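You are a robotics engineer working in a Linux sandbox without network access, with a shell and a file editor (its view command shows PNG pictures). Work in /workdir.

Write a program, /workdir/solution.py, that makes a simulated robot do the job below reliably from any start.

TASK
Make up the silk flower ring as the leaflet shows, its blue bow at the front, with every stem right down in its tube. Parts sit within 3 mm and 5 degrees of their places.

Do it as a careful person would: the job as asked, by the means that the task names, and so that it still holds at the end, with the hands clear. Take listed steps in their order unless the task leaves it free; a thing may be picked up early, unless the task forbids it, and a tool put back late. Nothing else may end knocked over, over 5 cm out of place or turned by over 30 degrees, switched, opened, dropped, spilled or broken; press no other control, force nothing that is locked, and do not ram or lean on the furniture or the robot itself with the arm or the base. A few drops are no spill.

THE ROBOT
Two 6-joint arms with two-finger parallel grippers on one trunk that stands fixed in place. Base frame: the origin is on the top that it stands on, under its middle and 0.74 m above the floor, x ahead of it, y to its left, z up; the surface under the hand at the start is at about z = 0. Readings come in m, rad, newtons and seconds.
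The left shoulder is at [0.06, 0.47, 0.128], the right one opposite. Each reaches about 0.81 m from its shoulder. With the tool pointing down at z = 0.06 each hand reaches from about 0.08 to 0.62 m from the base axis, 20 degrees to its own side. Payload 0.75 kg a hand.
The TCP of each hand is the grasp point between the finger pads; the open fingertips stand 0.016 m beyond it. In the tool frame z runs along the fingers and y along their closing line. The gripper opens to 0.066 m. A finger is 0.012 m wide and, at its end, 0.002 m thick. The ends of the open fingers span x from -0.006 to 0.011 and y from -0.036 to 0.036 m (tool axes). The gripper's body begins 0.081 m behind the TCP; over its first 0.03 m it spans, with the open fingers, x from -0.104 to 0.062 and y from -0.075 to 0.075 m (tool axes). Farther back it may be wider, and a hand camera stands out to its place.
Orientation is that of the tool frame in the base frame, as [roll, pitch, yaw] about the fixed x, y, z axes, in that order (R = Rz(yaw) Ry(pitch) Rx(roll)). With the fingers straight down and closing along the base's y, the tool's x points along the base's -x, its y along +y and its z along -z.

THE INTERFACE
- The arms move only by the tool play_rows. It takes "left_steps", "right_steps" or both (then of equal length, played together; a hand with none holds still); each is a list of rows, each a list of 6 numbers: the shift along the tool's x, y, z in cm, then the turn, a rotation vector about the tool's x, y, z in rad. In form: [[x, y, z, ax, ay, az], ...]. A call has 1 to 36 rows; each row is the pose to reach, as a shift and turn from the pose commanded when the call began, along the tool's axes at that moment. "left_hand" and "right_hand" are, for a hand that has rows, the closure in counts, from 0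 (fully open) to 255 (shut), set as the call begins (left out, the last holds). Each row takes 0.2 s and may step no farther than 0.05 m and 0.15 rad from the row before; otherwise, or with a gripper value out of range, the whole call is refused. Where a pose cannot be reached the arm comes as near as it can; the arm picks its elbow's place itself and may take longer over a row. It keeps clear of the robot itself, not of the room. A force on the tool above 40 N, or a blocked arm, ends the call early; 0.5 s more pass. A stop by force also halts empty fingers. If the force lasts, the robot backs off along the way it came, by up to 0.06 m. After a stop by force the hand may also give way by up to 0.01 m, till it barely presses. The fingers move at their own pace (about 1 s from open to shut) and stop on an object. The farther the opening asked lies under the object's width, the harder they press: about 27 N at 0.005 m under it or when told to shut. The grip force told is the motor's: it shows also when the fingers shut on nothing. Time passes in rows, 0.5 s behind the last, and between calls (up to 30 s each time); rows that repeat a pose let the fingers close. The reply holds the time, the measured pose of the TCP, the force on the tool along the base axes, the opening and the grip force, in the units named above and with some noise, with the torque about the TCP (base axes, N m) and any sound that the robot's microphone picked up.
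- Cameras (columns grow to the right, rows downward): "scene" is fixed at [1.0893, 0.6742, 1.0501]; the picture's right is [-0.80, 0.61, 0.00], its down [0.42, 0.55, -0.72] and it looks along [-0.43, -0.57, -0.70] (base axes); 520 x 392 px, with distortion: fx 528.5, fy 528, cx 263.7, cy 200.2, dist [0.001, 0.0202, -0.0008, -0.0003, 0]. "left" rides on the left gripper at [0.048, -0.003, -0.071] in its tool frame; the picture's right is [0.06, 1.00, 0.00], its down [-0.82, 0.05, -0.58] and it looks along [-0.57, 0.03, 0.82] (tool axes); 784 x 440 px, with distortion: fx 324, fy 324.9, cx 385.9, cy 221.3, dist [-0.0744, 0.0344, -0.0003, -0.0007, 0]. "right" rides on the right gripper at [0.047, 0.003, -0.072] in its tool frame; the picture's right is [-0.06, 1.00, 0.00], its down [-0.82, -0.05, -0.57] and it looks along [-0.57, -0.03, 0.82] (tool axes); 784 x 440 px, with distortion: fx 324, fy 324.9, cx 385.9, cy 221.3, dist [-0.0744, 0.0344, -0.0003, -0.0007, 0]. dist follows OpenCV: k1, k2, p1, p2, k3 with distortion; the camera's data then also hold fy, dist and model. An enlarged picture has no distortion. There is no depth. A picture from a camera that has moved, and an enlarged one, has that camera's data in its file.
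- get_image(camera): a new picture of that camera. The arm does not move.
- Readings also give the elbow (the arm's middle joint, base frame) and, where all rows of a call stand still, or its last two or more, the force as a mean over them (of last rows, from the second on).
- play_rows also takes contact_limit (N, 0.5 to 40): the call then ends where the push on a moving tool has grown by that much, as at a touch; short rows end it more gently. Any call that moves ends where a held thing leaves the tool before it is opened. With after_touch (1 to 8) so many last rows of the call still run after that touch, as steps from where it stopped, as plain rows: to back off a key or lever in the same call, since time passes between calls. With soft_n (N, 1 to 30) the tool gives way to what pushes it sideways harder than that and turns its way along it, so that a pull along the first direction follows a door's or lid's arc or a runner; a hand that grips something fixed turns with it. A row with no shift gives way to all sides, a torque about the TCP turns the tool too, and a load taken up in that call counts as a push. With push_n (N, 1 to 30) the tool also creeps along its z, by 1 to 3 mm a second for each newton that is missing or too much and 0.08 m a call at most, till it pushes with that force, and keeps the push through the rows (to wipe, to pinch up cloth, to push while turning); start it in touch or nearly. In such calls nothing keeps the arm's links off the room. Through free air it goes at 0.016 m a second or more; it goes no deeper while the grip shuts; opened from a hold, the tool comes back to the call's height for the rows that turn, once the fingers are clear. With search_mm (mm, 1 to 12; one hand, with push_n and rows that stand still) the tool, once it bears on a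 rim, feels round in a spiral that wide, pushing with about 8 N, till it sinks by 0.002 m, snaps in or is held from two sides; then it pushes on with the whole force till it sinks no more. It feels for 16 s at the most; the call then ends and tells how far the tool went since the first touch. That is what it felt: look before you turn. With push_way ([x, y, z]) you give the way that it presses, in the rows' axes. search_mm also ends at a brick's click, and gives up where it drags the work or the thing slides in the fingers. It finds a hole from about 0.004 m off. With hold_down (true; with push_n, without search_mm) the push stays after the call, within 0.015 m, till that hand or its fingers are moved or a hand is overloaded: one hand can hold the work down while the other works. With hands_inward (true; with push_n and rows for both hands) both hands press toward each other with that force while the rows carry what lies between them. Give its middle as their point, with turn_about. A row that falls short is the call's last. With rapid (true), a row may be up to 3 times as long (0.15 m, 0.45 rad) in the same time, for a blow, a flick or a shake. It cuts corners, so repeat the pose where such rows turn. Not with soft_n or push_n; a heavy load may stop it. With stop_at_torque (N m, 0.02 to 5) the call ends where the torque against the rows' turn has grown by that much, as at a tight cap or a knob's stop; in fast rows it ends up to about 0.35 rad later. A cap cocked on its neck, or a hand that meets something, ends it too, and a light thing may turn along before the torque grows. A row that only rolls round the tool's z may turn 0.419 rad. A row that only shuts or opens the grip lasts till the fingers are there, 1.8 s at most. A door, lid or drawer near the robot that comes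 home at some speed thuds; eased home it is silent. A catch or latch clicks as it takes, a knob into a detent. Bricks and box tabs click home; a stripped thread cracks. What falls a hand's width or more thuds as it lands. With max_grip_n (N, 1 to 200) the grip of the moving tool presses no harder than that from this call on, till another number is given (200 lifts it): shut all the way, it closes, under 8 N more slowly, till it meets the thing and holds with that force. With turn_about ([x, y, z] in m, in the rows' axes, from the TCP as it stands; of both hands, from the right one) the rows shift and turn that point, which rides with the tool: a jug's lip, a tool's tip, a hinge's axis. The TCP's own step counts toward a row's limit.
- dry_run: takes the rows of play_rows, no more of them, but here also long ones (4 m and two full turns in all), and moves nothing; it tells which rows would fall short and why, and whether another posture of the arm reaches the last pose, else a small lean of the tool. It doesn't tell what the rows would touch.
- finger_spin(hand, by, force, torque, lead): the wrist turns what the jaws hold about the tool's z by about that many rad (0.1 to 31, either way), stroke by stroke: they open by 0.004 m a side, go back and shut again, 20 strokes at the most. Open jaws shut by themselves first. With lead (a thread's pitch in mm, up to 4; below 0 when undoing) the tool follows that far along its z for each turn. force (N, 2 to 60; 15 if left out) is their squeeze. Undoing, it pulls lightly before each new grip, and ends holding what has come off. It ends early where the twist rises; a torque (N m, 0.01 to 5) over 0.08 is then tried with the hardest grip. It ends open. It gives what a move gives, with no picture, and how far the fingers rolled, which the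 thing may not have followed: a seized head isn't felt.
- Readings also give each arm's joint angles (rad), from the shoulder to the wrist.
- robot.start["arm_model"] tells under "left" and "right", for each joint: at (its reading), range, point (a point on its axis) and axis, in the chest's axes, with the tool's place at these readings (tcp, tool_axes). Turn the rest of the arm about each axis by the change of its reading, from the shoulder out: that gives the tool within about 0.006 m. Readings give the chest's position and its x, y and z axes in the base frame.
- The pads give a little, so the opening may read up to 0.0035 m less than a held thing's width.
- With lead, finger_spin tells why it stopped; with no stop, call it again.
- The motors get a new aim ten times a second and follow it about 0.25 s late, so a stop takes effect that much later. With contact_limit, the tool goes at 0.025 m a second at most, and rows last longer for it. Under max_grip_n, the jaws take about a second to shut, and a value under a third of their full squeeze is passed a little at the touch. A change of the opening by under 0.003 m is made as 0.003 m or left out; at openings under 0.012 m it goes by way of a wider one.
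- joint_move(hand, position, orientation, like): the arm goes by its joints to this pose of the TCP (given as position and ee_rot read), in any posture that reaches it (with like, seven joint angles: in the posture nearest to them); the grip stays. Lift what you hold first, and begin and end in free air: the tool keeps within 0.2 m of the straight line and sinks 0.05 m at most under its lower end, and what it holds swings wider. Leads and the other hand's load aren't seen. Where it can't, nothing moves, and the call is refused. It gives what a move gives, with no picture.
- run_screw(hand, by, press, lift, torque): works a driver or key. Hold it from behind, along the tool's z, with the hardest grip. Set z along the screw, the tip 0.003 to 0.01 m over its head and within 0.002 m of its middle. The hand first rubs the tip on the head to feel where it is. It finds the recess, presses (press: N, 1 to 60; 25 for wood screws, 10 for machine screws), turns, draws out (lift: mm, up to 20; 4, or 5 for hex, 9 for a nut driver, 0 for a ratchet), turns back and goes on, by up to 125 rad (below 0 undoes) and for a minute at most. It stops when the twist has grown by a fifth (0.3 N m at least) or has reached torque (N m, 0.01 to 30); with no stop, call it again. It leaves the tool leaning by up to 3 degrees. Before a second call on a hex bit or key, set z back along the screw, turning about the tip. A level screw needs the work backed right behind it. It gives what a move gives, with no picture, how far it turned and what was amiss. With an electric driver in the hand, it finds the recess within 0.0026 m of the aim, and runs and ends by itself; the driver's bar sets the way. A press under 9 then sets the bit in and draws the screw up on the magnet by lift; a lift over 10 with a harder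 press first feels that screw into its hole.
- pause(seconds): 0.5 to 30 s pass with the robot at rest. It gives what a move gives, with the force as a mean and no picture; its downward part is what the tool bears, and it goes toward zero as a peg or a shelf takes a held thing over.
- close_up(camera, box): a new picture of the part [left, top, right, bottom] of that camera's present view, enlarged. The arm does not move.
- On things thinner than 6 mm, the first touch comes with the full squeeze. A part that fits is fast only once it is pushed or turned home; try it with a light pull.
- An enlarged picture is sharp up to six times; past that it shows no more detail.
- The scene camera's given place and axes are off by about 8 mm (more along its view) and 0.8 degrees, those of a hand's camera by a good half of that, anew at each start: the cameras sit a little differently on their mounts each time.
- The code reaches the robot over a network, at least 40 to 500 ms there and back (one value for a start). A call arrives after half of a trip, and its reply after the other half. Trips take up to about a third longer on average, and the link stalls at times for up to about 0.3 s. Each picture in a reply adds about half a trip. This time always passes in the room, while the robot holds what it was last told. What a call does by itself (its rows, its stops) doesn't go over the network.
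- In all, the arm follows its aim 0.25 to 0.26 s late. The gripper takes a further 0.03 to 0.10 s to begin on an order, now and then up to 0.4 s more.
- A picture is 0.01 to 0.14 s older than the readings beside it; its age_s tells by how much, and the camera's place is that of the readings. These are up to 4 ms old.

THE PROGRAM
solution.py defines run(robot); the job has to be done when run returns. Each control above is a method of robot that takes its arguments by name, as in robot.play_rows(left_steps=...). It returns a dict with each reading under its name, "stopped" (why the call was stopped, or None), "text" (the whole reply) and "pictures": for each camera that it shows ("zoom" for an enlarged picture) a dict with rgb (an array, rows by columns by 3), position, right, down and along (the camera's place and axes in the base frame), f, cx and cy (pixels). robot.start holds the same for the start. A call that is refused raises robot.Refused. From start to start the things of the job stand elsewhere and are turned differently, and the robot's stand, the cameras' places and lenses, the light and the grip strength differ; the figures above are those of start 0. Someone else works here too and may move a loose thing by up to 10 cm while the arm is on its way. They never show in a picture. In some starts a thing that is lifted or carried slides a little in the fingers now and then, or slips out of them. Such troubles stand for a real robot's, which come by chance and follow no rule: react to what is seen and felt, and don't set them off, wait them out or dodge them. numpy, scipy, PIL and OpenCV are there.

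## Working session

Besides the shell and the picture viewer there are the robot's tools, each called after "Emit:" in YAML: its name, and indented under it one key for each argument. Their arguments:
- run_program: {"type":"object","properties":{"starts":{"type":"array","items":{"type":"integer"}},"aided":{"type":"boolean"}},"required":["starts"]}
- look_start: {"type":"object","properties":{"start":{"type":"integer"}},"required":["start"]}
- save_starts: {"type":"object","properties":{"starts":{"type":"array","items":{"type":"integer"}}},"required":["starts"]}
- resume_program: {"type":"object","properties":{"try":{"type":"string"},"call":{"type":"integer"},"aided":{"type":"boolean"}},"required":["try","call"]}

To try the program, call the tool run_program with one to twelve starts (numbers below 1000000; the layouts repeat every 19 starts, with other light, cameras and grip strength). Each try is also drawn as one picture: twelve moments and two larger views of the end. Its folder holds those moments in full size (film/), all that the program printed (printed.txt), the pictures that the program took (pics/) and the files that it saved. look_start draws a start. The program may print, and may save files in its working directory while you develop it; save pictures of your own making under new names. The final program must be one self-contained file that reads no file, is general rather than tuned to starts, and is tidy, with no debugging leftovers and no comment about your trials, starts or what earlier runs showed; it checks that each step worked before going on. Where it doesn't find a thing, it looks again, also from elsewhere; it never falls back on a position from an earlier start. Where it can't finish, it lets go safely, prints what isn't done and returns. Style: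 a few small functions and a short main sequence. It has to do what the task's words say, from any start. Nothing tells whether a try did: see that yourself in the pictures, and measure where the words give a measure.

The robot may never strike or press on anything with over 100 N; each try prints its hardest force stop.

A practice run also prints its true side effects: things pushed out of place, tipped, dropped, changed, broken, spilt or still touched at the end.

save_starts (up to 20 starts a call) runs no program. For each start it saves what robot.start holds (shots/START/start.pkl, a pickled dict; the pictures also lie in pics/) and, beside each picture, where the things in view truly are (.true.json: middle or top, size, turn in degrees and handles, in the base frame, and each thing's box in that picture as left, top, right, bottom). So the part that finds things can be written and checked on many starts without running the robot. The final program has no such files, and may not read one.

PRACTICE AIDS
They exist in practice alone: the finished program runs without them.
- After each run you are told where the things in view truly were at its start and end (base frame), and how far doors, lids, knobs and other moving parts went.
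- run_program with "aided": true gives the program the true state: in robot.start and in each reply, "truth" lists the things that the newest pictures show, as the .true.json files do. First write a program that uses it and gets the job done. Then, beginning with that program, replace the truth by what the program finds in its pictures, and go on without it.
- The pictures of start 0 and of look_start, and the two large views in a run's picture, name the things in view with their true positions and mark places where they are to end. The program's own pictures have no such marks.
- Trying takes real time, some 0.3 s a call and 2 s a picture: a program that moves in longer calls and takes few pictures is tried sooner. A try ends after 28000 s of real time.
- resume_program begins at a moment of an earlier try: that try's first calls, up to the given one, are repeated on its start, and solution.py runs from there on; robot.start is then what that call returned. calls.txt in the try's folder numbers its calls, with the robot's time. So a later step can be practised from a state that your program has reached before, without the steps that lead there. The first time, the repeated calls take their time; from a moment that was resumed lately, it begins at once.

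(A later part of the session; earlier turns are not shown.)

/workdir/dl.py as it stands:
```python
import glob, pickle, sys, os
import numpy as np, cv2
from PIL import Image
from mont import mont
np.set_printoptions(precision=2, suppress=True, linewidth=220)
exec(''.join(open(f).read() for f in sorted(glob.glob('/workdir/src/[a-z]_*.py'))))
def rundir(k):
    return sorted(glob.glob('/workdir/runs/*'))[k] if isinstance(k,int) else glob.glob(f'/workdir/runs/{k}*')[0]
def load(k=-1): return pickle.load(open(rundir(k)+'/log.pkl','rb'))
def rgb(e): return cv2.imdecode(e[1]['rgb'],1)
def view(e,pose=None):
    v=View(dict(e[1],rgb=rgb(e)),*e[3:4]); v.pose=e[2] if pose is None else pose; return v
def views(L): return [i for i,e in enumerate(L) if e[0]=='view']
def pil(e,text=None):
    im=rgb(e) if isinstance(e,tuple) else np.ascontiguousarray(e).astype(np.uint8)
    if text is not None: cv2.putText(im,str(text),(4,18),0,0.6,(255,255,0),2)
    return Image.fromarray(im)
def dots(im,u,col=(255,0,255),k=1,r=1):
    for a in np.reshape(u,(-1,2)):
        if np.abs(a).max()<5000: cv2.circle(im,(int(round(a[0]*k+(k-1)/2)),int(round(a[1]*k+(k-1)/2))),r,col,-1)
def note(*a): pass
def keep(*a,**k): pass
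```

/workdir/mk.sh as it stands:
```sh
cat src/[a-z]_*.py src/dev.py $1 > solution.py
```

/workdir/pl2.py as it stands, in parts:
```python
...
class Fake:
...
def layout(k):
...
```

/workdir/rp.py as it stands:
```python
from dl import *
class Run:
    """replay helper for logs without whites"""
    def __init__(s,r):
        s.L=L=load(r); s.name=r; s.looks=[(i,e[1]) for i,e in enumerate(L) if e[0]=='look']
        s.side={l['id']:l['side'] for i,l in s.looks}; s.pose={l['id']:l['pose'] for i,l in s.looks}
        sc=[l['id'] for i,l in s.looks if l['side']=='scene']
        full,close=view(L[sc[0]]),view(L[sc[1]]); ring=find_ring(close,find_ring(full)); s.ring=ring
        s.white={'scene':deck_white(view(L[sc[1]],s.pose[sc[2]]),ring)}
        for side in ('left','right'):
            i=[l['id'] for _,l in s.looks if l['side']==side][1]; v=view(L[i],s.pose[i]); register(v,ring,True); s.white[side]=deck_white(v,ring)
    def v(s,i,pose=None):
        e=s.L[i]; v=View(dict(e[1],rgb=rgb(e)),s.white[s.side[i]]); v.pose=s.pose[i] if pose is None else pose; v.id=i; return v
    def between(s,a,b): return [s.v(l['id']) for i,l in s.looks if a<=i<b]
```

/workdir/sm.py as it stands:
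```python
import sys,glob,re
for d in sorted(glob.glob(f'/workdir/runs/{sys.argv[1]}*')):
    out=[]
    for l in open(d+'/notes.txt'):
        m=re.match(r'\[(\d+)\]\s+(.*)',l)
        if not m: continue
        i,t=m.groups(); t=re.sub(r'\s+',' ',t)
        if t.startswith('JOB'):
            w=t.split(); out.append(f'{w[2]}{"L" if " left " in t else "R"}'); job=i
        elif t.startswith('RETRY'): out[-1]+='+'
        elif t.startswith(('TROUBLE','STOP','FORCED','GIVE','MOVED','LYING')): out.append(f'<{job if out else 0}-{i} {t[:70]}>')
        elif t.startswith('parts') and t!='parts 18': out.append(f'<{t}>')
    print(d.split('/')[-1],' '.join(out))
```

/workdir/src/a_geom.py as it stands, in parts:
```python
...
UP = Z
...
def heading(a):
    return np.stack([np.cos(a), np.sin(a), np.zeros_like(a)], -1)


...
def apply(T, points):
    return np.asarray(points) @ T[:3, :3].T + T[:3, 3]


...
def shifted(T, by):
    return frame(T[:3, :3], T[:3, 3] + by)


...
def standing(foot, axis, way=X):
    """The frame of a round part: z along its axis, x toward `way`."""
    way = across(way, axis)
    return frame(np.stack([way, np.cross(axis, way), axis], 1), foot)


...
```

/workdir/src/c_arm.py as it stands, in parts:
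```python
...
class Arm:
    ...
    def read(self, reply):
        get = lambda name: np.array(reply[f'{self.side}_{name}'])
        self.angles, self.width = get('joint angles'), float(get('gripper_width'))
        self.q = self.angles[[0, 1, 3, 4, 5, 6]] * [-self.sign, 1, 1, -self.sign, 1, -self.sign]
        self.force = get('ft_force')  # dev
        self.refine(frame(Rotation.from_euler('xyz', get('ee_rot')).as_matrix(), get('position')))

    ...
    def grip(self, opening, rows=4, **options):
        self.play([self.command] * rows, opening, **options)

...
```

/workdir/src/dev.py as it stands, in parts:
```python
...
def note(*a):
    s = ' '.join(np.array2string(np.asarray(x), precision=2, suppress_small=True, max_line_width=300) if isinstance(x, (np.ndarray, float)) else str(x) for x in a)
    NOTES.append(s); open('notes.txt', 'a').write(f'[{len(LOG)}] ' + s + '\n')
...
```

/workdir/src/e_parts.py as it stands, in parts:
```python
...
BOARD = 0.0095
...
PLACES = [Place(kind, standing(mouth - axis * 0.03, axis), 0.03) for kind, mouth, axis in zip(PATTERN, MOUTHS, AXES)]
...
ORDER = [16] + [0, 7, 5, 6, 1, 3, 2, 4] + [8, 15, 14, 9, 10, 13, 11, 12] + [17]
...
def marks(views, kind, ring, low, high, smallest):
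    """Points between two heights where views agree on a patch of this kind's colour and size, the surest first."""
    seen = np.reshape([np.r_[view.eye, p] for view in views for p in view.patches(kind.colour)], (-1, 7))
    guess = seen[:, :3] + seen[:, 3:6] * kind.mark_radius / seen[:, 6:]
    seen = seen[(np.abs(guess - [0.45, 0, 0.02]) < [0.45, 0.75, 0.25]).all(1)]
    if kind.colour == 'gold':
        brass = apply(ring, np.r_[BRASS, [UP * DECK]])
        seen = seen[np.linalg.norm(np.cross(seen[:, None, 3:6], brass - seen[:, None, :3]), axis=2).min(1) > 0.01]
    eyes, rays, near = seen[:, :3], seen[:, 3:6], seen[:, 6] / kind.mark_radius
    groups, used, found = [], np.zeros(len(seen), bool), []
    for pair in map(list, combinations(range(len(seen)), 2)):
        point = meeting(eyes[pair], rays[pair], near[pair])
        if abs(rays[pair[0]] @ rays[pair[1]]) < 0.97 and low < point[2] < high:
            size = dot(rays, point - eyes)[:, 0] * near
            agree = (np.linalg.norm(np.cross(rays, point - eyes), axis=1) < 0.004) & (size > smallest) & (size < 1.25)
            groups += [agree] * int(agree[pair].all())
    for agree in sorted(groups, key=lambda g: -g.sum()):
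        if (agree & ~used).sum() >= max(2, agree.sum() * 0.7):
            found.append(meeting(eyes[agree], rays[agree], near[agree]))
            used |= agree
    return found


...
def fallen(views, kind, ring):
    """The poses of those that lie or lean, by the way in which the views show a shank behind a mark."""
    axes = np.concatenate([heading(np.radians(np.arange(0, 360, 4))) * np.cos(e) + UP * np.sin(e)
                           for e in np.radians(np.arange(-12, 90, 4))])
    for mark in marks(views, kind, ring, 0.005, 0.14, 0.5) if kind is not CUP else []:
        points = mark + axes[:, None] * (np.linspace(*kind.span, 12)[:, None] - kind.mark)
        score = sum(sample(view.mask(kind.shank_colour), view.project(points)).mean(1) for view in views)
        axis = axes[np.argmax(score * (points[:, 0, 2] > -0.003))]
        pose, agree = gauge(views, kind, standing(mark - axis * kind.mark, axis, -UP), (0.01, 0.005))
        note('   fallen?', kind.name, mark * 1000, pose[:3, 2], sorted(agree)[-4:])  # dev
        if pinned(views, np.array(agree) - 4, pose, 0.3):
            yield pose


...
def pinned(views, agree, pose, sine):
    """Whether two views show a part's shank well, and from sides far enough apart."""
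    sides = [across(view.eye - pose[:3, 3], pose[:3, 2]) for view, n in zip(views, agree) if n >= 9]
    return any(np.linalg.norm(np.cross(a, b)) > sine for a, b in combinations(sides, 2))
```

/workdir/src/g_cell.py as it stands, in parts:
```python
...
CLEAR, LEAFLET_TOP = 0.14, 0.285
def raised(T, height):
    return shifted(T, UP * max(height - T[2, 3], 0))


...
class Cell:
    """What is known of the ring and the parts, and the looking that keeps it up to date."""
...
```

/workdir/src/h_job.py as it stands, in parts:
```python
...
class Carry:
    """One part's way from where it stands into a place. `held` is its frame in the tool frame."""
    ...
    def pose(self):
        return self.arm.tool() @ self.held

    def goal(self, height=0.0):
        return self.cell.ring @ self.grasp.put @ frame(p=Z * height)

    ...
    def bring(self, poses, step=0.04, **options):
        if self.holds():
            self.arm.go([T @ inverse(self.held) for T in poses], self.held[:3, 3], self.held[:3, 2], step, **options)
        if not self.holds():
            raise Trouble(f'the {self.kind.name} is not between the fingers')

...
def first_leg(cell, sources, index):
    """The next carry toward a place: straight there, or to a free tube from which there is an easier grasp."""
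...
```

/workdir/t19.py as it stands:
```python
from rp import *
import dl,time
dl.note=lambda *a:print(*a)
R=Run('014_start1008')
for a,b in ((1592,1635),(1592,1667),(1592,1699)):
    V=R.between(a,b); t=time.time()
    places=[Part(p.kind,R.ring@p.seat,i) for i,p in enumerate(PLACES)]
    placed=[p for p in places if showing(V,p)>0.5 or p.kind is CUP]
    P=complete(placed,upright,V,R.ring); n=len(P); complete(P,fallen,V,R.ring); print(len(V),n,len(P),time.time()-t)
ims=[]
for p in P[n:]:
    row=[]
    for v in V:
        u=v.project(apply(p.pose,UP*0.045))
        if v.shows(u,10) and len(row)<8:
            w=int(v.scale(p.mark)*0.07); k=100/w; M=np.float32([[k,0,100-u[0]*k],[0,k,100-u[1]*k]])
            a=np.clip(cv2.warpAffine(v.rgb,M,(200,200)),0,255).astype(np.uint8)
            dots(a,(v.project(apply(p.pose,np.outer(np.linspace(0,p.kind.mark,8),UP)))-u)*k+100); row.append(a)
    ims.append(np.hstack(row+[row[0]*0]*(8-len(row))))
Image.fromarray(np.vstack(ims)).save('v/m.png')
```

```bash
cd /workdir && python3 - <<'E'
s=open('src/e_parts.py').read()
old="""    guess = seen[:, :3] + seen[:, 3:6] * kind.mark_radius / seen[:, 6:]
    seen = seen[(np.abs(guess - [0.45, 0, 0.02]) < [0.45, 0.75, 0.25]).all(1)]
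"""
new="""    far = (seen[:, 2:3] - (low + high) / 2) / np.maximum(-seen[:, 5:6], 1e-3)
    guess = np.c_[seen[:, :2] + seen[:, 3:5] * far, seen[:, 6:] * far / kind.mark_radius]
    seen = seen[((guess > [0.05, -0.7, smallest * 0.7]) & (guess < [0.9, 0.7, 1.5])).all(1)]
"""
assert old in s; s=s.replace(old,new)
old="        if pinned(views, np.array(agree) - 4, pose, 0.3):\n"
new="        if sorted(agree)[-3] >= 20 and pinned(views, agree, pose, 0.3):\n"
assert old in s; s=s.replace(old,new)
open('src/e_parts.py','w').write(s)
E
sed -i 's/showing(V,p)>0.5/showing(V,p)>0.3/' t19.py; python3 t19.py 2>&1 | tail -60
```

```text
   fallen? eucalyptus sprig [596.37 -66.03  94.39] [ 0.39 -0.11  0.91] [10, 12, 12, 14]
   fallen? eucalyptus sprig [500.73  94.31  91.83] [-0.28 -0.84  0.47] [1, 4, 10, 17]
   fallen? eucalyptus sprig [415.7  269.96  34.08] [-0.68  0.69  0.25] [14, 21, 25, 25]
   fallen? eucalyptus sprig [416.83 489.88  23.5 ] [0.93 0.35 0.  ] [0, 0, 25, 25]
   fallen? candle [539.3  -18.97  99.57] [-0.2  -0.75  0.63] [0, 0, 12, 17]
   fallen? candle [395.1  -38.13  99.41] [-0.11  0.88  0.47] [4, 8, 10, 25]
   fallen? candle [362.36 289.28  32.02] [0.85 0.4  0.35] [0, 1, 9, 22]
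   fallen? candle [ 377.01 -404.21   31.65] [-0.97 -0.15 -0.19] [0, 1, 5, 13]
   fallen? candle [ 478.44 -246.17   65.44] [ 0.02 -1.   -0.07] [0, 0, 15, 19]
   fallen? candle [197.79  19.22  17.97] [ 0.91  0.4  -0.1 ] [0, 5, 6, 8]
   fallen? candle [450.41 271.01  30.98] [-0.85 -0.44 -0.27] [0, 0, 2, 3]
   fallen? candle [465.82 347.63  31.39] [-0.83 -0.55 -0.1 ] [1, 2, 9, 9]
   fallen? candle [377.85 365.52  31.53] [ 0.8   0.6  -0.06] [0, 1, 4, 20]
   fallen? candle [346.71 213.52 108.76] [-0.34  0.94 -0.05] [4, 6, 22, 24]
   fallen? candle [ 466.14 -412.66   31.79] [ 0.    1.   -0.08] [2, 5, 6, 16]
   fallen? candle [ 384.04 -326.96   32.58] [ 0.99 -0.1  -0.03] [0, 0, 2, 13]
11 15 16 2.3236911296844482
   fallen? eucalyptus sprig [596.56 -66.05  94.65] [ 0.41 -0.1   0.91] [12, 12, 12, 14]
   fallen? eucalyptus sprig [501.1   98.33  93.64] [ 0.28  0.92 -0.29] [8, 12, 20, 25]
   fallen? eucalyptus sprig [415.68 269.97  34.07] [-0.68  0.69  0.26] [25, 25, 25, 25]
   fallen? eucalyptus sprig [417.24 490.35  23.22] [0.94 0.35 0.  ] [25, 25, 25, 25]
   fallen? candle [539.47 -19.06  99.71] [-0.34 -0.74  0.58] [6, 10, 17, 25]
   fallen? candle [394.6  -38.01  99.48] [-0.07  0.84  0.54] [7, 13, 14, 15]
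   fallen? candle [450.25 271.63  32.28] [-0.73 -0.68 -0.11] [0, 0, 0, 4]
   fallen? candle [466.15 347.68  31.58] [-0.86 -0.5  -0.1 ] [3, 4, 6, 8]
   fallen? candle [ 377.25 -404.41   31.78] [ 0.5  -0.72  0.48] [1, 1, 7, 10]
   fallen? candle [ 466.58 -412.89   31.86] [ 0.02  1.   -0.08] [1, 10, 10, 18]
   fallen? candle [434.44 195.59  32.11] [0.12 0.98 0.17] [2, 5, 10, 10]
   fallen? candle [362.48 289.29  31.72] [0.89 0.09 0.45] [0, 1, 2, 25]
   fallen? candle [378.08 365.5   31.83] [0.82 0.52 0.26] [4, 4, 6, 25]
   fallen? candle [346.69 213.46 108.42] [-0.32  0.92  0.24] [2, 5, 6, 25]
   fallen? candle [ 477.7  -335.5    26.53] [-0.74 -0.63  0.23] [0, 0, 0, 5]
   fallen? candle [538.06 253.92  32.23] [-0.86 -0.46 -0.21] [4, 5, 5, 14]
   fallen? candle [ 384.47 -326.95   32.1 ] [ 0.98 -0.13  0.18] [0, 6, 6, 23]
   fallen? candle [ 475.91 -240.69   60.72] [-0.51 -0.85 -0.12] [4, 5, 6, 9]
   fallen? candle [219.15  -3.09  23.09] [-0.41 -0.87  0.26] [2, 4, 6, 12]
   fallen? candle [197.79  19.22  17.97] [-0.64 -0.77 -0.06] [3, 10, 12, 12]
   fallen? candle [ 476.86 -221.74   16.23] [-0.26 -0.96 -0.14] [8, 9, 10, 12]
   fallen? candle [229.09  -7.34  18.99] [-0.29 -0.95  0.15] [5, 6, 7, 12]
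   fallen? candle [ 396.48 -248.48    6.01] [ 0.19 -0.93 -0.31] [5, 6, 7, 18]
   fallen? candle [ 474.91 -338.03   36.74] [-0.89 -0.32 -0.32] [0, 0, 5, 10]
19 15 17 5.783496856689453
   fallen? eucalyptus sprig [596.58 -65.95  94.69] [ 0.41 -0.1   0.91] [12, 12, 12, 13]
   fallen? eucalyptus sprig [500.99  98.55  93.65] [ 0.27  0.92 -0.27] [10, 13, 21, 25]
   fallen? eucalyptus sprig [416.22 488.98  25.64] [ 0.93  0.36 -0.01] [22, 25, 25, 25]
   fallen? eucalyptus sprig [415.76 269.88  33.7 ] [-0.67  0.69  0.26] [25, 25, 25, 25]
27 16 18 2.547816753387451
```

View /workdir/v/m.png

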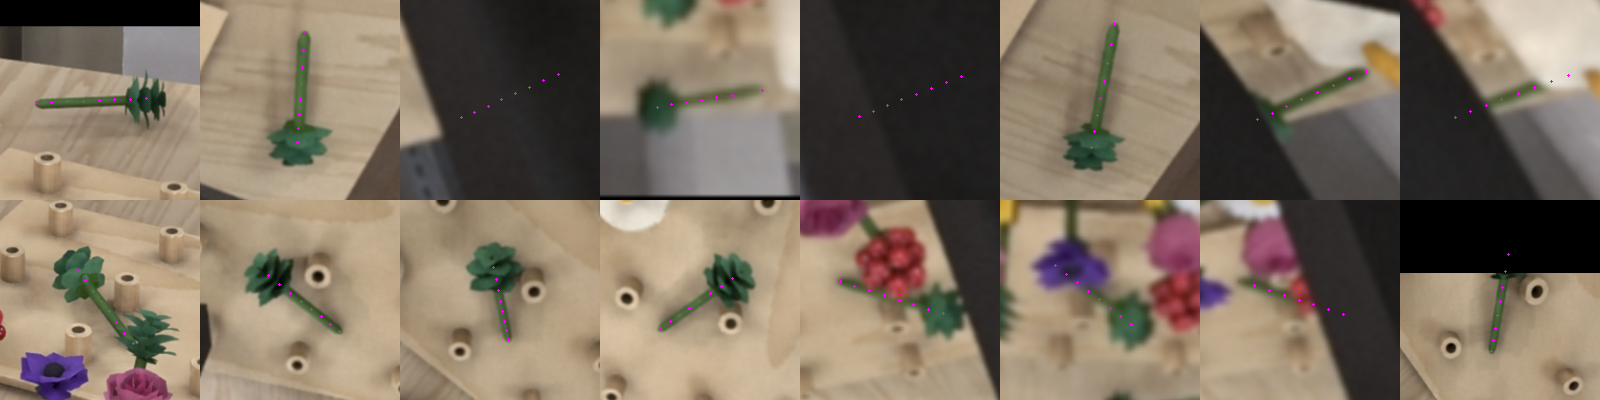

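```bash
cd /workdir && cat > t22.py <<'E'
from rp import *
from pl2 import Fake, layout
import time
rng=np.random.default_rng(int(sys.argv[1]))
res=[]
for n in range(25):
    k=int(rng.integers(19)); cell=Cell(Fake(0)); cell.ring,cell.parts=layout(k)
    stop=int(rng.integers(1,17))
    for i in ORDER[:stop]:
        p=[p for p in cell.parts if p.kind is PLACES[i].kind and p.place is None]
        p=min(p,key=lambda p:np.linalg.norm(p.pose[:3,3]-apply(cell.ring,PLACES[i].seat[:3,3]))); p.place=i; p.pose=cell.ring@PLACES[i].seat; cell.done.add(i)
    i=ORDER[stop]; p=[p for p in cell.parts if p.kind is PLACES[i].kind and p.place is None][0]
    for _ in range(100):
        ax=heading(np.array(rng.uniform(0,6.28)))*0.968+UP*0.25
        mark=p.pose[:3,3]*[1,1,0]+np.r_[rng.normal(0,0.05,2),BOARD+p.kind.radius]
        if min(np.linalg.norm((q.pose[:3,3]-mark)[:2]) for q in cell.parts if q is not p)>0.03 and np.linalg.norm((mark-cell.ring[:3,3])[:2])>0.16: break
    p.pose=standing(mark-ax*p.kind.mark,ax,-UP); t=time.time()
    g=first_leg(cell,[p],i)
    print(k,i,p.kind.name,mark*1000,ax,(g.index,g.arm.side,g.lean,round(g.cost,1)) if g.part else None,round(time.time()-t,1),flush=True)
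E
python3 t22.py 0
```

```text
16 14 berry sprig [ 589.02 -411.75   27.  ] [-0.12  0.96  0.25] (14, 'right', 35, np.float64(8.6)) 0.2
3 13 eucalyptus sprig [ 442.2  -358.65   29.5 ] [ 0.82 -0.51  0.25] (13, 'right', 35, np.float64(7.8)) 0.2
12 8 berry sprig [ 514.84 -444.93   27.  ] [ 0.89 -0.39  0.25] (8, 'right', 70, np.float64(31.7)) 1.5
7 13 eucalyptus sprig [ 302.7  -469.61   29.5 ] [0.95 0.2  0.25] (13, 'right', 35, np.float64(7.3)) 0.2
1 13 eucalyptus sprig [ 408.58 -375.87   29.5 ] [-0.94 -0.25  0.25] (13, 'right', 50, np.float64(25.3)) 1.1
7 0 daisy [ 426.74 -341.42   31.5 ] [0.69 0.68 0.25] (0, 'right', 30, np.float64(19.7)) 4.2
4 15 eucalyptus sprig [469.04 177.04  29.5 ] [-0.74  0.62  0.25] None 1.9
16 8 berry sprig [ 524.31 -423.48   27.  ] [-0.36  0.9   0.25] (8, 'right', 65, np.float64(20.6)) 1.2
1 11 eucalyptus sprig [296.05 419.7   29.5 ] [-0.61  0.76  0.25] None 0.7
13 15 eucalyptus sprig [483.22 151.3   29.5 ] [-0.51  0.82  0.25] (11, 'left', 40, np.float64(16.4)) 2.0
5 6 anemone [550.08 393.76  30.5 ] [-0.69 -0.68  0.25] (6, 'left', 70, np.float64(31.0)) 5.4
7 10 berry sprig [523.78 368.82  27.  ] [0.07 0.97 0.25] (10, 'left', 35, np.float64(11.2)) 0.3
12 3 rose [ 474.49 -396.2    28.5 ] [0.57 0.78 0.25] (10, 'right', 75, np.float64(28.2)) 3.7
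13 6 anemone [425.18 262.51  30.5 ] [0.92 0.31 0.25] (12, 'left', 70, np.float64(31.8)) 5.1
17 7 rose [563.45 158.07  28.5 ] [-0.85 -0.47  0.25] (5, 'left', 50, np.float64(10.5)) 3.8
16 6 anemone [490.67 207.82  30.5 ] [ 0.9  -0.35  0.25] None 4.4
9 14 berry sprig [ 619.2 -451.9   27. ] [ 0.87 -0.43  0.25] (14, 'right', 70, np.float64(39.5)) 1.4
3 4 daisy [ 516.75 -326.55   31.5 ] [ 0.92 -0.31  0.25] (4, 'right', 60, np.float64(28.5)) 3.1
7 4 daisy [ 428.34 -377.88   31.5 ] [-0.95 -0.18  0.25] (4, 'right', 45, np.float64(24.6)) 3.2
5 9 eucalyptus sprig [ 394.52 -393.94   29.5 ] [-0.24 -0.94  0.25] (11, 'right', 35, np.float64(6.5)) 1.2
2 9 eucalyptus sprig [ 451.46 -423.37   29.5 ] [ 0.87 -0.43  0.25] (9, 'right', 60, np.float64(17.1)) 1.1
2 13 eucalyptus sprig [ 330.23 -396.51   29.5 ] [ 0.96 -0.12  0.25] (13, 'right', 35, np.float64(7.7)) 0.2
9 12 berry sprig [526.72 258.94  27.  ] [ 0.74 -0.62  0.25] None 0.2
6 6 anemone [509.49 312.79  30.5 ] [ 0.31 -0.92  0.25] None 4.8
8 8 berry sprig [ 505.98 -463.65   27.  ] [-0.91  0.34  0.25] (8, 'right', 70, np.float64(34.7)) 2.2
```

```bash
cd /workdir && sh mk.sh && python3 -c "import solution"
```

```text
(no output)
```

Emit:
run_program:
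  starts: [1008,4002,5004,7013,8015,9017]
  aided: true

```text
start 1008: the program ran to its end; ended at 1115 s after 564 calls; force stops 0; side effects: none; picture: runs/015_start1008/film.png
truly, at the start (base frame, m): flower ring base middle [0.467, -0.048, 0.027], turned 100.0 degrees; silk daisy pick middle [0.485, -0.356, 0.05], turned 87.0 degrees; silk rose pick middle [0.516, 0.162, 0.054], turned 81.0 degrees; silk anemone pick middle [0.448, 0.329, 0.052], turned 81.0 degrees; silk rose pick middle [0.478, -0.433, 0.054], turned 87.0 degrees; silk daisy pick middle [0.399, -0.273, 0.05], turned 87.0 degrees; silk rose pick middle [0.437, 0.255, 0.054], turned 81.0 degrees; silk anemone pick middle [0.573, -0.357, 0.052], turned 87.0 degrees; silk rose pick middle [0.395, -0.351, 0.054], turned 87.0 degrees; eucalyptus sprig middle [0.423, 0.175, 0.054], turned 81.0 degrees; berry sprig middle [0.572, -0.436, 0.055], turned 87.0 degrees; eucalyptus sprig middle [0.388, -0.428, 0.054], turned 87.0 degrees; berry sprig middle [0.541, 0.316, 0.055], turned 81.0 degrees; eucalyptus sprig middle [0.359, 0.344, 0.054], turned 81.0 degrees; berry sprig middle [0.489, -0.278, 0.055], turned 87.0 degrees; eucalyptus sprig middle [0.524, 0.238, 0.054], turned 81.0 degrees
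truly, at the end (base frame, m): flower ring base middle [0.467, -0.048, 0.027], turned 100.0 degrees; silk daisy pick middle [0.393, -0.06, 0.061], turned 167.0 degrees; silk rose pick middle [0.508, 0.01, 0.065], turned 98.0 degrees; silk anemone pick middle [0.454, 0.024, 0.063], turned 111.0 degrees; silk rose pick middle [0.526, -0.09, 0.065], turned 119.0 degrees; silk daisy pick middle [0.537, -0.036, 0.061], turned 82.0 degrees; silk rose pick middle [0.407, -0.007, 0.065], turned 85.0 degrees; silk anemone pick middle [0.477, -0.121, 0.063], turned 99.0 degrees; silk rose pick middle [0.423, -0.108, 0.065], turned 95.0 degrees; eucalyptus sprig middle [0.438, -0.166, 0.064], turned -29.0 degrees; berry sprig middle [0.529, -0.151, 0.065], turned 108.0 degrees; eucalyptus sprig middle [0.582, -0.075, 0.064], turned 70.0 degrees; berry sprig middle [0.567, 0.016, 0.065], turned 104.0 degrees; eucalyptus sprig middle [0.348, -0.022, 0.064], turned 15.0 degrees; berry sprig middle [0.362, -0.113, 0.065], turned 132.0 degrees; eucalyptus sprig middle [0.491, 0.068, 0.064], turned 79.0 degrees
The flower ring is made up.

start 4002: the program ran to its end; ended at 808 s after 499 calls; force stops 0; side effects: none; picture: runs/015_start4002/film.png
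truly, at the start (base frame, m): flower ring base middle [0.479, -0.04, 0.027], turned 84.0 degrees; silk daisy pick middle [0.47, -0.356, 0.05], turned 79.0 degrees; silk rose pick middle [0.539, 0.163, 0.054], turned 88.0 degrees; silk anemone pick middle [0.451, 0.32, 0.052], turned 88.0 degrees; silk rose pick middle [0.453, -0.431, 0.054], turned 79.0 degrees; silk daisy pick middle [0.396, -0.262, 0.05], turned 79.0 degrees; silk rose pick middle [0.449, 0.245, 0.054], turned 88.0 degrees; silk anemone pick middle [0.558, -0.369, 0.052], turned 79.0 degrees; silk rose pick middle [0.382, -0.339, 0.054], turned 79.0 degrees; eucalyptus sprig middle [0.445, 0.164, 0.054], turned 88.0 degrees; berry sprig middle [0.546, -0.447, 0.055], turned 79.0 degrees; eucalyptus sprig middle [0.364, -0.414, 0.054], turned 79.0 degrees; berry sprig middle [0.545, 0.319, 0.055], turned 88.0 degrees; eucalyptus sprig middle [0.361, 0.323, 0.054], turned 88.0 degrees; berry sprig middle [0.485, -0.28, 0.055], turned 79.0 degrees; eucalyptus sprig middle [0.538, 0.239, 0.054], turned 88.0 degrees
truly, at the end (base frame, m): flower ring base middle [0.479, -0.04, 0.027], turned 84.0 degrees; silk daisy pick middle [0.402, -0.033, 0.061], turned 143.0 degrees; silk rose pick middle [0.533, 0.005, 0.065], turned 105.0 degrees; silk anemone pick middle [0.484, 0.034, 0.063], turned 107.0 degrees; silk rose pick middle [0.523, -0.096, 0.065], turned 110.0 degrees; silk daisy pick middle [0.548, -0.046, 0.061], turned 71.0 degrees; silk rose pick middle [0.431, 0.016, 0.065], turned 81.0 degrees; silk anemone pick middle [0.47, -0.114, 0.063], turned 78.0 degrees; silk rose pick middle [0.421, -0.085, 0.065], turned 101.0 degrees; eucalyptus sprig middle [0.37, 0.017, 0.064], turned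 61.0 degrees; berry sprig middle [0.511, -0.156, 0.065], turned 95.0 degrees; eucalyptus sprig middle [0.582, -0.096, 0.064], turned 39.0 degrees; berry sprig middle [0.592, -0.005, 0.065], turned 123.0 degrees; eucalyptus sprig middle [0.42, -0.146, 0.064], turned 98.0 degrees; berry sprig middle [0.36, -0.075, 0.065], turned 117.0 degrees; eucalyptus sprig middle [0.533, 0.066, 0.064], turned 87.0 degrees
The flower ring is made up.

start 5004: the program ran to its end; ended at 901 s after 541 calls; force stops 0; side effects: none; picture: runs/015_start5004/film.png
truly, at the start (base frame, m): flower ring base middle [0.49, -0.035, 0.027], turned 94.0 degrees; silk daisy pick middle [0.46, -0.359, 0.05], turned 89.0 degrees; silk rose pick middle [0.538, 0.18, 0.054], turned 95.0 degrees; silk anemone pick middle [0.431, 0.325, 0.052], turned 95.0 degrees; silk rose pick middle [0.455, -0.436, 0.054], turned 89.0 degrees; silk daisy pick middle [0.372, -0.279, 0.05], turned 89.0 degrees; silk rose pick middle [0.438, 0.251, 0.054], turned 95.0 degrees; silk anemone pick middle [0.548, -0.357, 0.052], turned 89.0 degrees; silk rose pick middle [0.37, -0.357, 0.054], turned 89.0 degrees; eucalyptus sprig middle [0.444, 0.17, 0.054], turned 95.0 degrees; berry sprig middle [0.549, -0.436, 0.055], turned 89.0 degrees; eucalyptus sprig middle [0.365, -0.434, 0.054], turned 89.0 degrees; berry sprig middle [0.525, 0.335, 0.055], turned 95.0 degrees; eucalyptus sprig middle [0.341, 0.318, 0.054], turned 95.0 degrees; berry sprig middle [0.462, -0.281, 0.055], turned 89.0 degrees; eucalyptus sprig middle [0.527, 0.255, 0.054], turned 95.0 degrees
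truly, at the end (base frame, m): flower ring base middle [0.49, -0.035, 0.027], turned 94.0 degrees; silk daisy pick middle [0.56, -0.03, 0.061], turned 130.0 degrees; silk rose pick middle [0.534, 0.02, 0.065], turned 98.0 degrees; silk anemone pick middle [0.484, 0.037, 0.063], turned 116.0 degrees; silk rose pick middle [0.542, -0.082, 0.065], turned 117.0 degrees; silk daisy pick middle [0.415, -0.039, 0.061], turned 147.0 degrees; silk rose pick middle [0.434, 0.012, 0.065], turned 75.0 degrees; silk anemone pick middle [0.494, -0.109, 0.063], turned 85.0 degrees; silk rose pick middle [0.441, -0.09, 0.065], turned 130.0 degrees; eucalyptus sprig middle [0.45, -0.149, 0.064], turned -1.0 degrees; berry sprig middle [0.542, -0.143, 0.065], turned 105.0 degrees; eucalyptus sprig middle [0.602, -0.073, 0.064], turned 61.0 degrees; berry sprig middle [0.596, 0.019, 0.065], turned 136.0 degrees; eucalyptus sprig middle [0.374, 0.003, 0.064], turned 56.0 degrees; berry sprig middle [0.38, -0.089, 0.065], turned 117.0 degrees; eucalyptus sprig middle [0.526, 0.079, 0.064], turned 99.0 degrees
The flower ring is made up.

start 7013: the program ran to its end; ended at 923 s after 554 calls; force stops 0; side effects: none; picture: runs/015_start7013/film.png
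truly, at the start (base frame, m): flower ring base middle [0.441, -0.057, 0.027], turned 90.0 degrees; silk daisy pick middle [0.464, -0.337, 0.05], turned 87.0 degrees; silk rose pick middle [0.56, 0.16, 0.054], turned 97.0 degrees; silk anemone pick middle [0.447, 0.3, 0.052], turned 97.0 degrees; silk rose pick middle [0.457, -0.414, 0.054], turned 87.0 degrees; silk daisy pick middle [0.378, -0.255, 0.05], turned 87.0 degrees; silk rose pick middle [0.457, 0.226, 0.054], turned 97.0 degrees; silk anemone pick middle [0.552, -0.338, 0.052], turned 87.0 degrees; silk rose pick middle [0.374, -0.333, 0.054], turned 87.0 degrees; eucalyptus sprig middle [0.467, 0.145, 0.054], turned 97.0 degrees; berry sprig middle [0.551, -0.417, 0.055], turned 87.0 degrees; eucalyptus sprig middle [0.367, -0.409, 0.054], turned 87.0 degrees; berry sprig middle [0.54, 0.314, 0.055], turned 97.0 degrees; eucalyptus sprig middle [0.357, 0.289, 0.054], turned 97.0 degrees; berry sprig middle [0.468, -0.259, 0.055], turned 87.0 degrees; eucalyptus sprig middle [0.546, 0.235, 0.054], turned 97.0 degrees
truly, at the end (base frame, m): flower ring base middle [0.441, -0.057, 0.027], turned 90.0 degrees; silk daisy pick middle [0.365, -0.057, 0.061], turned 151.0 degrees; silk rose pick middle [0.49, -0.006, 0.065], turned 97.0 degrees; silk anemone pick middle [0.438, 0.016, 0.063], turned 117.0 degrees; silk rose pick middle [0.49, -0.108, 0.065], turned 117.0 degrees; silk daisy pick middle [0.512, -0.056, 0.061], turned 81.0 degrees; silk rose pick middle [0.387, -0.006, 0.065], turned 89.0 degrees; silk anemone pick middle [0.439, -0.13, 0.063], turned 83.0 degrees; silk rose pick middle [0.386, -0.11, 0.065], turned 96.0 degrees; eucalyptus sprig middle [0.484, 0.054, 0.064], turned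 106.0 degrees; berry sprig middle [0.392, 0.055, 0.065], turned 127.0 degrees; eucalyptus sprig middle [0.549, -0.103, 0.064], turned 99.0 degrees; berry sprig middle [0.55, -0.01, 0.065], turned 59.0 degrees; eucalyptus sprig middle [0.327, -0.011, 0.064], turned 40.0 degrees; berry sprig middle [0.485, -0.168, 0.065], turned 78.0 degrees; eucalyptus sprig middle [0.392, -0.168, 0.064], turned -33.0 degrees
The flower ring is made up.

start 8015: the program ran to its end; ended at 862 s after 520 calls; force stops 0; side effects: none; picture: runs/015_start8015/film.png
truly, at the start (base frame, m): flower ring base middle [0.449, -0.062, 0.027], turned 97.0 degrees; silk daisy pick middle [0.466, -0.342, 0.05], turned 90.0 degrees; silk rose pick middle [0.583, 0.187, 0.054], turned 102.0 degrees; silk anemone pick middle [0.459, 0.318, 0.052], turned 102.0 degrees; silk rose pick middle [0.463, -0.419, 0.054], turned 90.0 degrees; silk daisy pick middle [0.376, -0.264, 0.05], turned 90.0 degrees; silk rose pick middle [0.475, 0.245, 0.054], turned 102.0 degrees; silk anemone pick middle [0.554, -0.338, 0.052], turned 90.0 degrees; silk rose pick middle [0.376, -0.342, 0.054], turned 90.0 degrees; eucalyptus sprig middle [0.492, 0.165, 0.054], turned 102.0 degrees; berry sprig middle [0.557, -0.417, 0.055], turned 90.0 degrees; eucalyptus sprig middle [0.373, -0.419, 0.054], turned 90.0 degrees; berry sprig middle [0.55, 0.339, 0.055], turned 102.0 degrees; eucalyptus sprig middle [0.37, 0.299, 0.054], turned 102.0 degrees; berry sprig middle [0.466, -0.264, 0.055], turned 90.0 degrees; eucalyptus sprig middle [0.563, 0.26, 0.054], turned 102.0 degrees
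truly, at the end (base frame, m): flower ring base middle [0.449, -0.062, 0.027], turned 97.0 degrees; silk daisy pick middle [0.519, -0.052, 0.061], turned 129.0 degrees; silk rose pick middle [0.492, -0.006, 0.065], turned 98.0 degrees; silk anemone pick middle [0.438, 0.011, 0.063], turned 132.0 degrees; silk rose pick middle [0.504, -0.107, 0.065], turned 122.0 degrees; silk daisy pick middle [0.374, -0.071, 0.061], turned 154.0 degrees; silk rose pick middle [0.39, -0.018, 0.065], turned 75.0 degrees; silk anemone pick middle [0.456, -0.134, 0.063], turned 100.0 degrees; silk rose pick middle [0.402, -0.118, 0.065], turned 128.0 degrees; eucalyptus sprig middle [0.478, 0.054, 0.064], turned 110.0 degrees; berry sprig middle [0.506, -0.167, 0.065], turned 106.0 degrees; eucalyptus sprig middle [0.562, -0.094, 0.064], turned 142.0 degrees; berry sprig middle [0.551, -0.003, 0.065], turned 46.0 degrees; eucalyptus sprig middle [0.33, -0.03, 0.064], turned 43.0 degrees; berry sprig middle [0.341, -0.122, 0.065], turned 151.0 degrees; eucalyptus sprig middle [0.414, -0.178, 0.064], turned -22.0 degrees
The flower ring is made up.

start 9017: the program ran to its end; ended at 929 s after 515 calls; force stops 0; side effects: none; picture: runs/015_start9017/film.png
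truly, at the start (base frame, m): flower ring base middle [0.447, -0.062, 0.027], turned 88.0 degrees; silk daisy pick middle [0.459, -0.352, 0.05], turned 90.0 degrees; silk rose pick middle [0.538, 0.183, 0.054], turned 93.0 degrees; silk anemone pick middle [0.435, 0.331, 0.052], turned 93.0 degrees; silk rose pick middle [0.456, -0.429, 0.054], turned 90.0 degrees; silk daisy pick middle [0.369, -0.274, 0.05], turned 90.0 degrees; silk rose pick middle [0.441, 0.256, 0.054], turned 93.0 degrees; silk anemone pick middle [0.547, -0.348, 0.052], turned 90.0 degrees; silk rose pick middle [0.369, -0.352, 0.054], turned 90.0 degrees; eucalyptus sprig middle [0.444, 0.175, 0.054], turned 93.0 degrees; berry sprig middle [0.55, -0.427, 0.055], turned 90.0 degrees; eucalyptus sprig middle [0.366, -0.429, 0.054], turned 90.0 degrees; berry sprig middle [0.529, 0.338, 0.055], turned 93.0 degrees; eucalyptus sprig middle [0.345, 0.326, 0.054], turned 93.0 degrees; berry sprig middle [0.459, -0.274, 0.055], turned 90.0 degrees; eucalyptus sprig middle [0.53, 0.258, 0.054], turned 93.0 degrees
truly, at the end (base frame, m): flower ring base middle [0.447, -0.062, 0.027], turned 88.0 degrees; silk daisy pick middle [0.372, -0.058, 0.061], turned 157.0 degrees; silk rose pick middle [0.498, -0.013, 0.065], turned 91.0 degrees; silk anemone pick middle [0.448, 0.01, 0.063], turned 107.0 degrees; silk rose pick middle [0.495, -0.115, 0.065], turned 123.0 degrees; silk daisy pick middle [0.518, -0.064, 0.061], turned 83.0 degrees; silk rose pick middle [0.394, -0.007, 0.065], turned 81.0 degrees; silk anemone pick middle [0.441, -0.135, 0.063], turned 88.0 degrees; silk rose pick middle [0.392, -0.11, 0.065], turned 100.0 degrees; eucalyptus sprig middle [0.394, -0.171, 0.064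], turned 3.0 degrees; berry sprig middle [0.331, -0.104, 0.065], turned 174.0 degrees; eucalyptus sprig middle [0.554, -0.113, 0.064], turned 96.0 degrees; berry sprig middle [0.558, -0.02, 0.065], turned 120.0 degrees; eucalyptus sprig middle [0.336, -0.012, 0.064], turned 12.0 degrees; berry sprig middle [0.486, -0.176, 0.065], turned 83.0 degrees; eucalyptus sprig middle [0.495, 0.047, 0.064], turned 84.0 degrees
The flower ring is made up.
```

```bash
cd /workdir; python3 sm.py 015; grep -h "RETRY" -B8 runs/015*/notes.txt | grep -v reg | cut -c1-170 | head -120
```

```text
015_start1008 16R 0R 7R 5R 6R+ 1L 3L 2L 4R 8L 15R 14R 9L 10L 11L 13R 11L+ 12R 17L
015_start4002 16R 0R 7R 5R 6R 1L 3L 2L 4R 8L 15R 14R 9L 10L 13L 11L 12R 17L
015_start5004 16R 0R 7R 5R 6R 1L 3L 2L 4R 8L 15R 14R 9L 10L 11L 13R 11L 12R 17L+
015_start7013 16R 0R 7R 5R 6R 1L 3L 2L 4R 8L 15R++ 14R 9L 10R 11L 13R 11L 12L 17L
015_start8015 16R 0R 7R 5R 6R 1L 3L 2L 4R 8L 15R 14R 9L 10L 11L 13R 11L 12R 17L
015_start9017 16R 0R 7R 5R 6R 1L 3L 2L 4R 8L 15R 14R 9L 10L 11L 13R 11L 12R 17L
[321]    gauge 0.01 [16, 25] [ 0.08 -0.21  0.   -1.19 -1.82 -0.  ] 41.1 [2.  2.6 2.5]
[323]    near [-0.37  0.26  4.67  0.06  0.17  2.45]
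[331]    gauge 0.01 [8, 20] [-0.98  0.33  0.02  7.63 21.94 -0.  ] 41.1 [0.8 1.4 2.5]
[335]    gauge 0.01 [8, 20, 19] [-0.95  0.3   0.02  6.78 20.63 -0.  ] 41.1 [0.8 1.4 2.5]
[335]    in [ 0.68 -0.21 17.7   1.53 -6.3   2.62] False
[336] RETRY
--
[946]    gauge 0.06 [19, 25] [   7.43    3.5     0.5    40.14 -107.19    0.  ] 38.7 [-3.5  8.7 -3.2]
[954]    gauge 0.01 [18, 25] [ 2.07  0.24  0.   -8.29  0.62  0.  ] 38.7 [ 0.5 -1.2  2.1]
[958]    gauge 0.01 [18, 25, 4] [  2.27   0.28   0.01  -5.7  -12.25  -0.  ] 38.7 [ 0.5 -1.2  2.1]
[958] RETRY
--
[984]    gauge 0.01 [24, 18] [-0.39  0.06  0.    1.04  2.5  -0.  ] 42. [ 12.2 -13.8   0.7]
[986]    near [-0.05 -0.    7.45  2.14 -0.53 -0.17]
[994]    gauge 0.01 [24, 8] [  0.66  -0.08   0.01  -1.21 -17.43  -0.  ] 42. [ 11.9 -13.7  -0.7]
[998]    gauge 0.01 [24, 8, 16] [  0.64  -0.08   0.01  -0.76 -16.78  -0.  ] 42. [ 11.9 -13.7  -0.7]
[998]    in [ 0.83  0.08 12.74  0.07 -5.77  2.53] False
[999] RETRY
--
[591]    gauge 0.01 [25, 20] [-0.26  0.11  0.    2.43  0.06 -0.  ] 39.1 [-11.6  -5.8  -2.2]
[595]    near [  0.98  -2.16   2.8   -2.73 -16.02 -23.29]
[603]    gauge 0.01 [25, 24] [ 0.13 -0.02  0.   -0.9   1.01  0.  ] 39.1 [10.7  5.4  0.9]
[603]    in [  0.45   4.17  29.1   -0.4  -18.12   5.09] True
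[604] RETRY
--
[624]    gauge 0.01 [25, 25] [-0.77  0.09  0.    1.37 -0.74  0.  ] 39.1 [1.4 1.3 1.5]
[628]    near [  1.36   0.78   7.09  -0.54 -23.56 -13.25]
[636]    gauge 0.01 [25, 25] [ 0.65  0.04  0.    1.41 -0.88  0.  ] 39.1 [-3.3 -2.1 -4.2]
[636]    in [ -0.02   1.48  27.15   1.16 -15.27   3.81] True
[637] RETRY
```

View /workdir/runs/015_start1008/film.png

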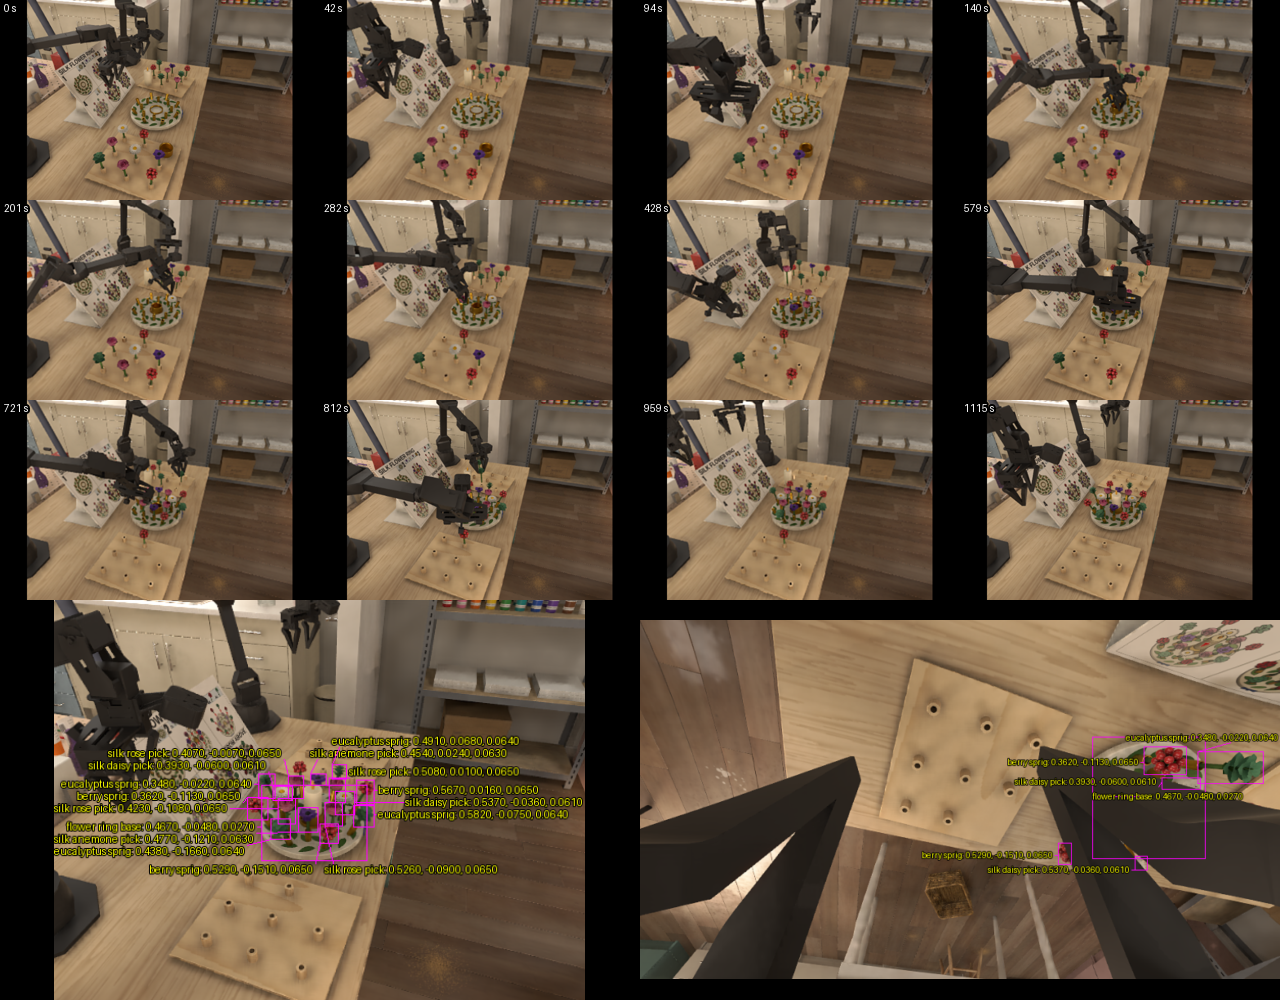

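```bash
cd /workdir && tail -22 runs/015_start1008/notes.txt | cut -c1-170; grep -h TRUTH runs/015_start1008/notes.txt | cut -c1-150; grep -h "shown" runs/015*/notes.txt; grep -h "showing" runs/015*/notes.txt | awk '{$1="";print}' | sort -t'[' -k2 -n | head -20
```

```text
[1050]    shank [25] [-0.33  0.02 -0.  ] None
[1053]    width 42. [ 0.9  -1.32  0.49  3.42 -1.13  4.35]
[1057]    track [ 0.03 -0.12  0.  ] 0.91
[1061]       reg 5 [ 0.14 -0.81  0.37] [ 2.52 -0.15  1.42]
[1064]       reg 142 [0.64 0.19 0.13] [-0.86  2.3   1.58]
[1065]    gauge 0.06 [24, 18] [  0.41   0.83   0.01   2.59 -11.34   0.  ] 42. [-3.3  4.1 -0.7]
[1069]       reg 41 [ 0.72 -0.31  0.51] [ 0.27  5.3  -0.63]
[1072]       reg 123 [0.37 0.28 0.58] [-1.13  0.89  1.03]
[1073]    gauge 0.01 [25, 24] [-0.77  0.23  0.    3.72  4.08 -0.  ] 42. [ 11.5 -17.2   1.8]
[1074]    near [ 0.37  0.18  6.93  0.56  0.5  -4.04]
[1078]       reg 57 [ 0.53 -0.41  0.32] [-2.71 -0.35 -1.19]
[1081]       reg 110 [-0.01  0.22  0.7 ] [-0.43 -0.18  0.87]
[1082]    gauge 0.01 [25, 16] [ 0.05 -0.03  0.   -0.59  1.03  0.  ] 42. [  9.6 -12.2   1.3]
[1082]    in [ 1.07 -0.27 19.7  -1.02 -4.14  0.57] True
[1083]    full [ 2.08  0.61 -1.61  2.48 -6.76  2.12] [0.3 1.5 9.7]
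[1088]       reg 59 [ 0.13 -0.28  0.82] [-1.85  1.71 -1.7 ]
[1091]       reg 105 [-0.16  0.3   1.  ] [ 2.91 -1.04  0.61]
[1091]    showing [100, 90]
[1091]    TRUTH silk rose pick [-49.47  50.8   -3.25] 3 [0.019, 0.112] [0.467, -0.048, 0.027] 100.
[1096]    track [ 0.01 -0.2   0.  ] 1.01
[1143]    shown [75 97 88 96 96 99 86 99 93 95 95 46 91 99 95 49 41 94]
[1143] parts 18
[141]    TRUTH silk rose pick [ 87.22 198.3   19.5 ] 3 [0.008, 0.101] [0.467, -0.048, 0.027] 100.
[190]    TRUTH silk daisy pick [ 0.72 -0.34 -0.  ] 2 [0.019, 0.102] [0.467, -0.048, 0.027] 100.
[240]    TRUTH silk rose pick [ 1.83 -0.13  0.  ] 2 [0.019, 0.111] [0.467, -0.048, 0.027] 100.
[287]    TRUTH silk rose pick [ 0.05 -0.96  0.  ] 1 [0.02, 0.111] [0.467, -0.048, 0.027] 100.
[376]    TRUTH silk anemone pick [-0.33 -0.83  0.5 ] 0 [0.02, 0.105] [0.467, -0.048, 0.027] 100.
[425]    TRUTH silk rose pick [ 1.47 -1.48  0.  ] 2 [0.019, 0.111] [0.467, -0.048, 0.027] 100.
[474]    TRUTH silk rose pick [ 2.01 -0.68  0.  ] 3 [0.019, 0.112] [0.467, -0.048, 0.027] 100.
[525]    TRUTH silk anemone pick [2.2  0.36 0.5 ] 3 [0.019, 0.106] [0.467, -0.048, 0.027] 100.
[572]    TRUTH silk daisy pick [ 0.34  1.03 -0.  ] 0 [0.02, 0.102] [0.467, -0.048, 0.027] 100.
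[629]    TRUTH berry sprig [ 2.16  0.13 -0.63] 25 [0.014, 0.116] [0.467, -0.048, 0.027] 100.
[675]    TRUTH eucalyptus sprig [ 1.65 -1.24 -0.24] 25 [0.014, 0.113] [0.467, -0.048, 0.027] 100.
[723]    TRUTH berry sprig [ 0.14 -2.27 -0.63] 25 [0.015, 0.116] [0.467, -0.048, 0.027] 100.
[772]    TRUTH eucalyptus sprig [ 0.96  0.65 -0.24] 25 [0.015, 0.113] [0.467, -0.048, 0.027] 100.
[819]    TRUTH silk rose pick [ -3.93 -59.14  -0.63] 3 [0.019, 0.112] [0.467, -0.048, 0.027] 100.
[874]    TRUTH eucalyptus sprig [-0.76  0.95 -0.24] 25 [0.012, 0.116] [0.467, -0.048, 0.027] 100.
[920]    TRUTH eucalyptus sprig [-1.23 -1.75 -0.24] 25 [0.013, 0.115] [0.467, -0.048, 0.027] 100.
[998]    TRUTH eucalyptus sprig [-0.76  0.95 -0.24] 25 [0.012, 0.115] [0.467, -0.048, 0.027] 100.
[1044]    TRUTH berry sprig [-2.26 -0.24 -0.63] 26 [0.015, 0.115] [0.467, -0.048, 0.027] 100.
[1091]    TRUTH silk rose pick [-49.47  50.8   -3.25] 3 [0.019, 0.112] [0.467, -0.048, 0.027] 100.
[1143]    shown [75 97 88 96 96 99 86 99 93 95 95 46 91 99 95 49 41 94]
[1003]    shown [ 75  99  92  99  79 100  88  98  95  86  92  83  93  98  96  73  42  95]
[1089]    shown [ 85  99  86  99  86 100  88  99  94  99  99  59  97  99  95  64  38  90]
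[1116]    shown [ 71 100  98 100  94  99  90 100  95  99  97  83  97 100  98  72  41  96]
[1056]    shown [ 67  97  94  99  98  99  87  99  92 100  99  70  95  97  92  58  37  87]
[1043]    shown [ 78  99  97 100  87 100  98  99  96  89  94  88  94  98  96  69  41  96]
 showing [57, 99]
 showing [63, 37]
 showing [66, 52]
 showing [74, 32]
 showing [77, 56]
 showing [82, 88]
 showing [83, 50]
 showing [85, 36]
 showing [85, 53]
 showing [85, 54]
 showing [85, 91]
 showing [87, 52]
 showing [87, 63]
 showing [87, 68]
 showing [87, 74]
 showing [87, 83]
 showing [87, 85]
 showing [88, 92]
 showing [89, 81]
 showing [89, 85]
```

```bash
cd /workdir && cat > drop.py <<'E'

_enter = Carry.enter
COUNT = [0]
def enter(self, attempt):
    if attempt == 0:
        COUNT[0] += 1
        seed = int(abs(self.cell.robot.start['left_position'][0]) * 1e4) % 3
        plan_ = [{3: 0, 12: 1}, {6: 1, 13: 0}, {4: 2, 15: 0}][seed]
        if COUNT[0] in plan_:
            how = plan_[COUNT[0]]
            note('FORCED', how, self.kind.name)
            if how == 1: self.bring([raised(self.pose, 0.08)])
            if how == 2: self.bring([raised(self.pose, CLEAR), raised(self.goal(self.depth + 0.014), CLEAR), shifted(self.goal(self.depth + 0.04), X * 0.01)])
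            self.arm.grip(self.arm.width + 0.014, 6)
            self.arm.grip(0.0, 7)
    return _enter(self, attempt)
Carry.enter = enter
E
sh mk.sh drop.py && python3 -c "import solution"
```

```text
(no output)
```

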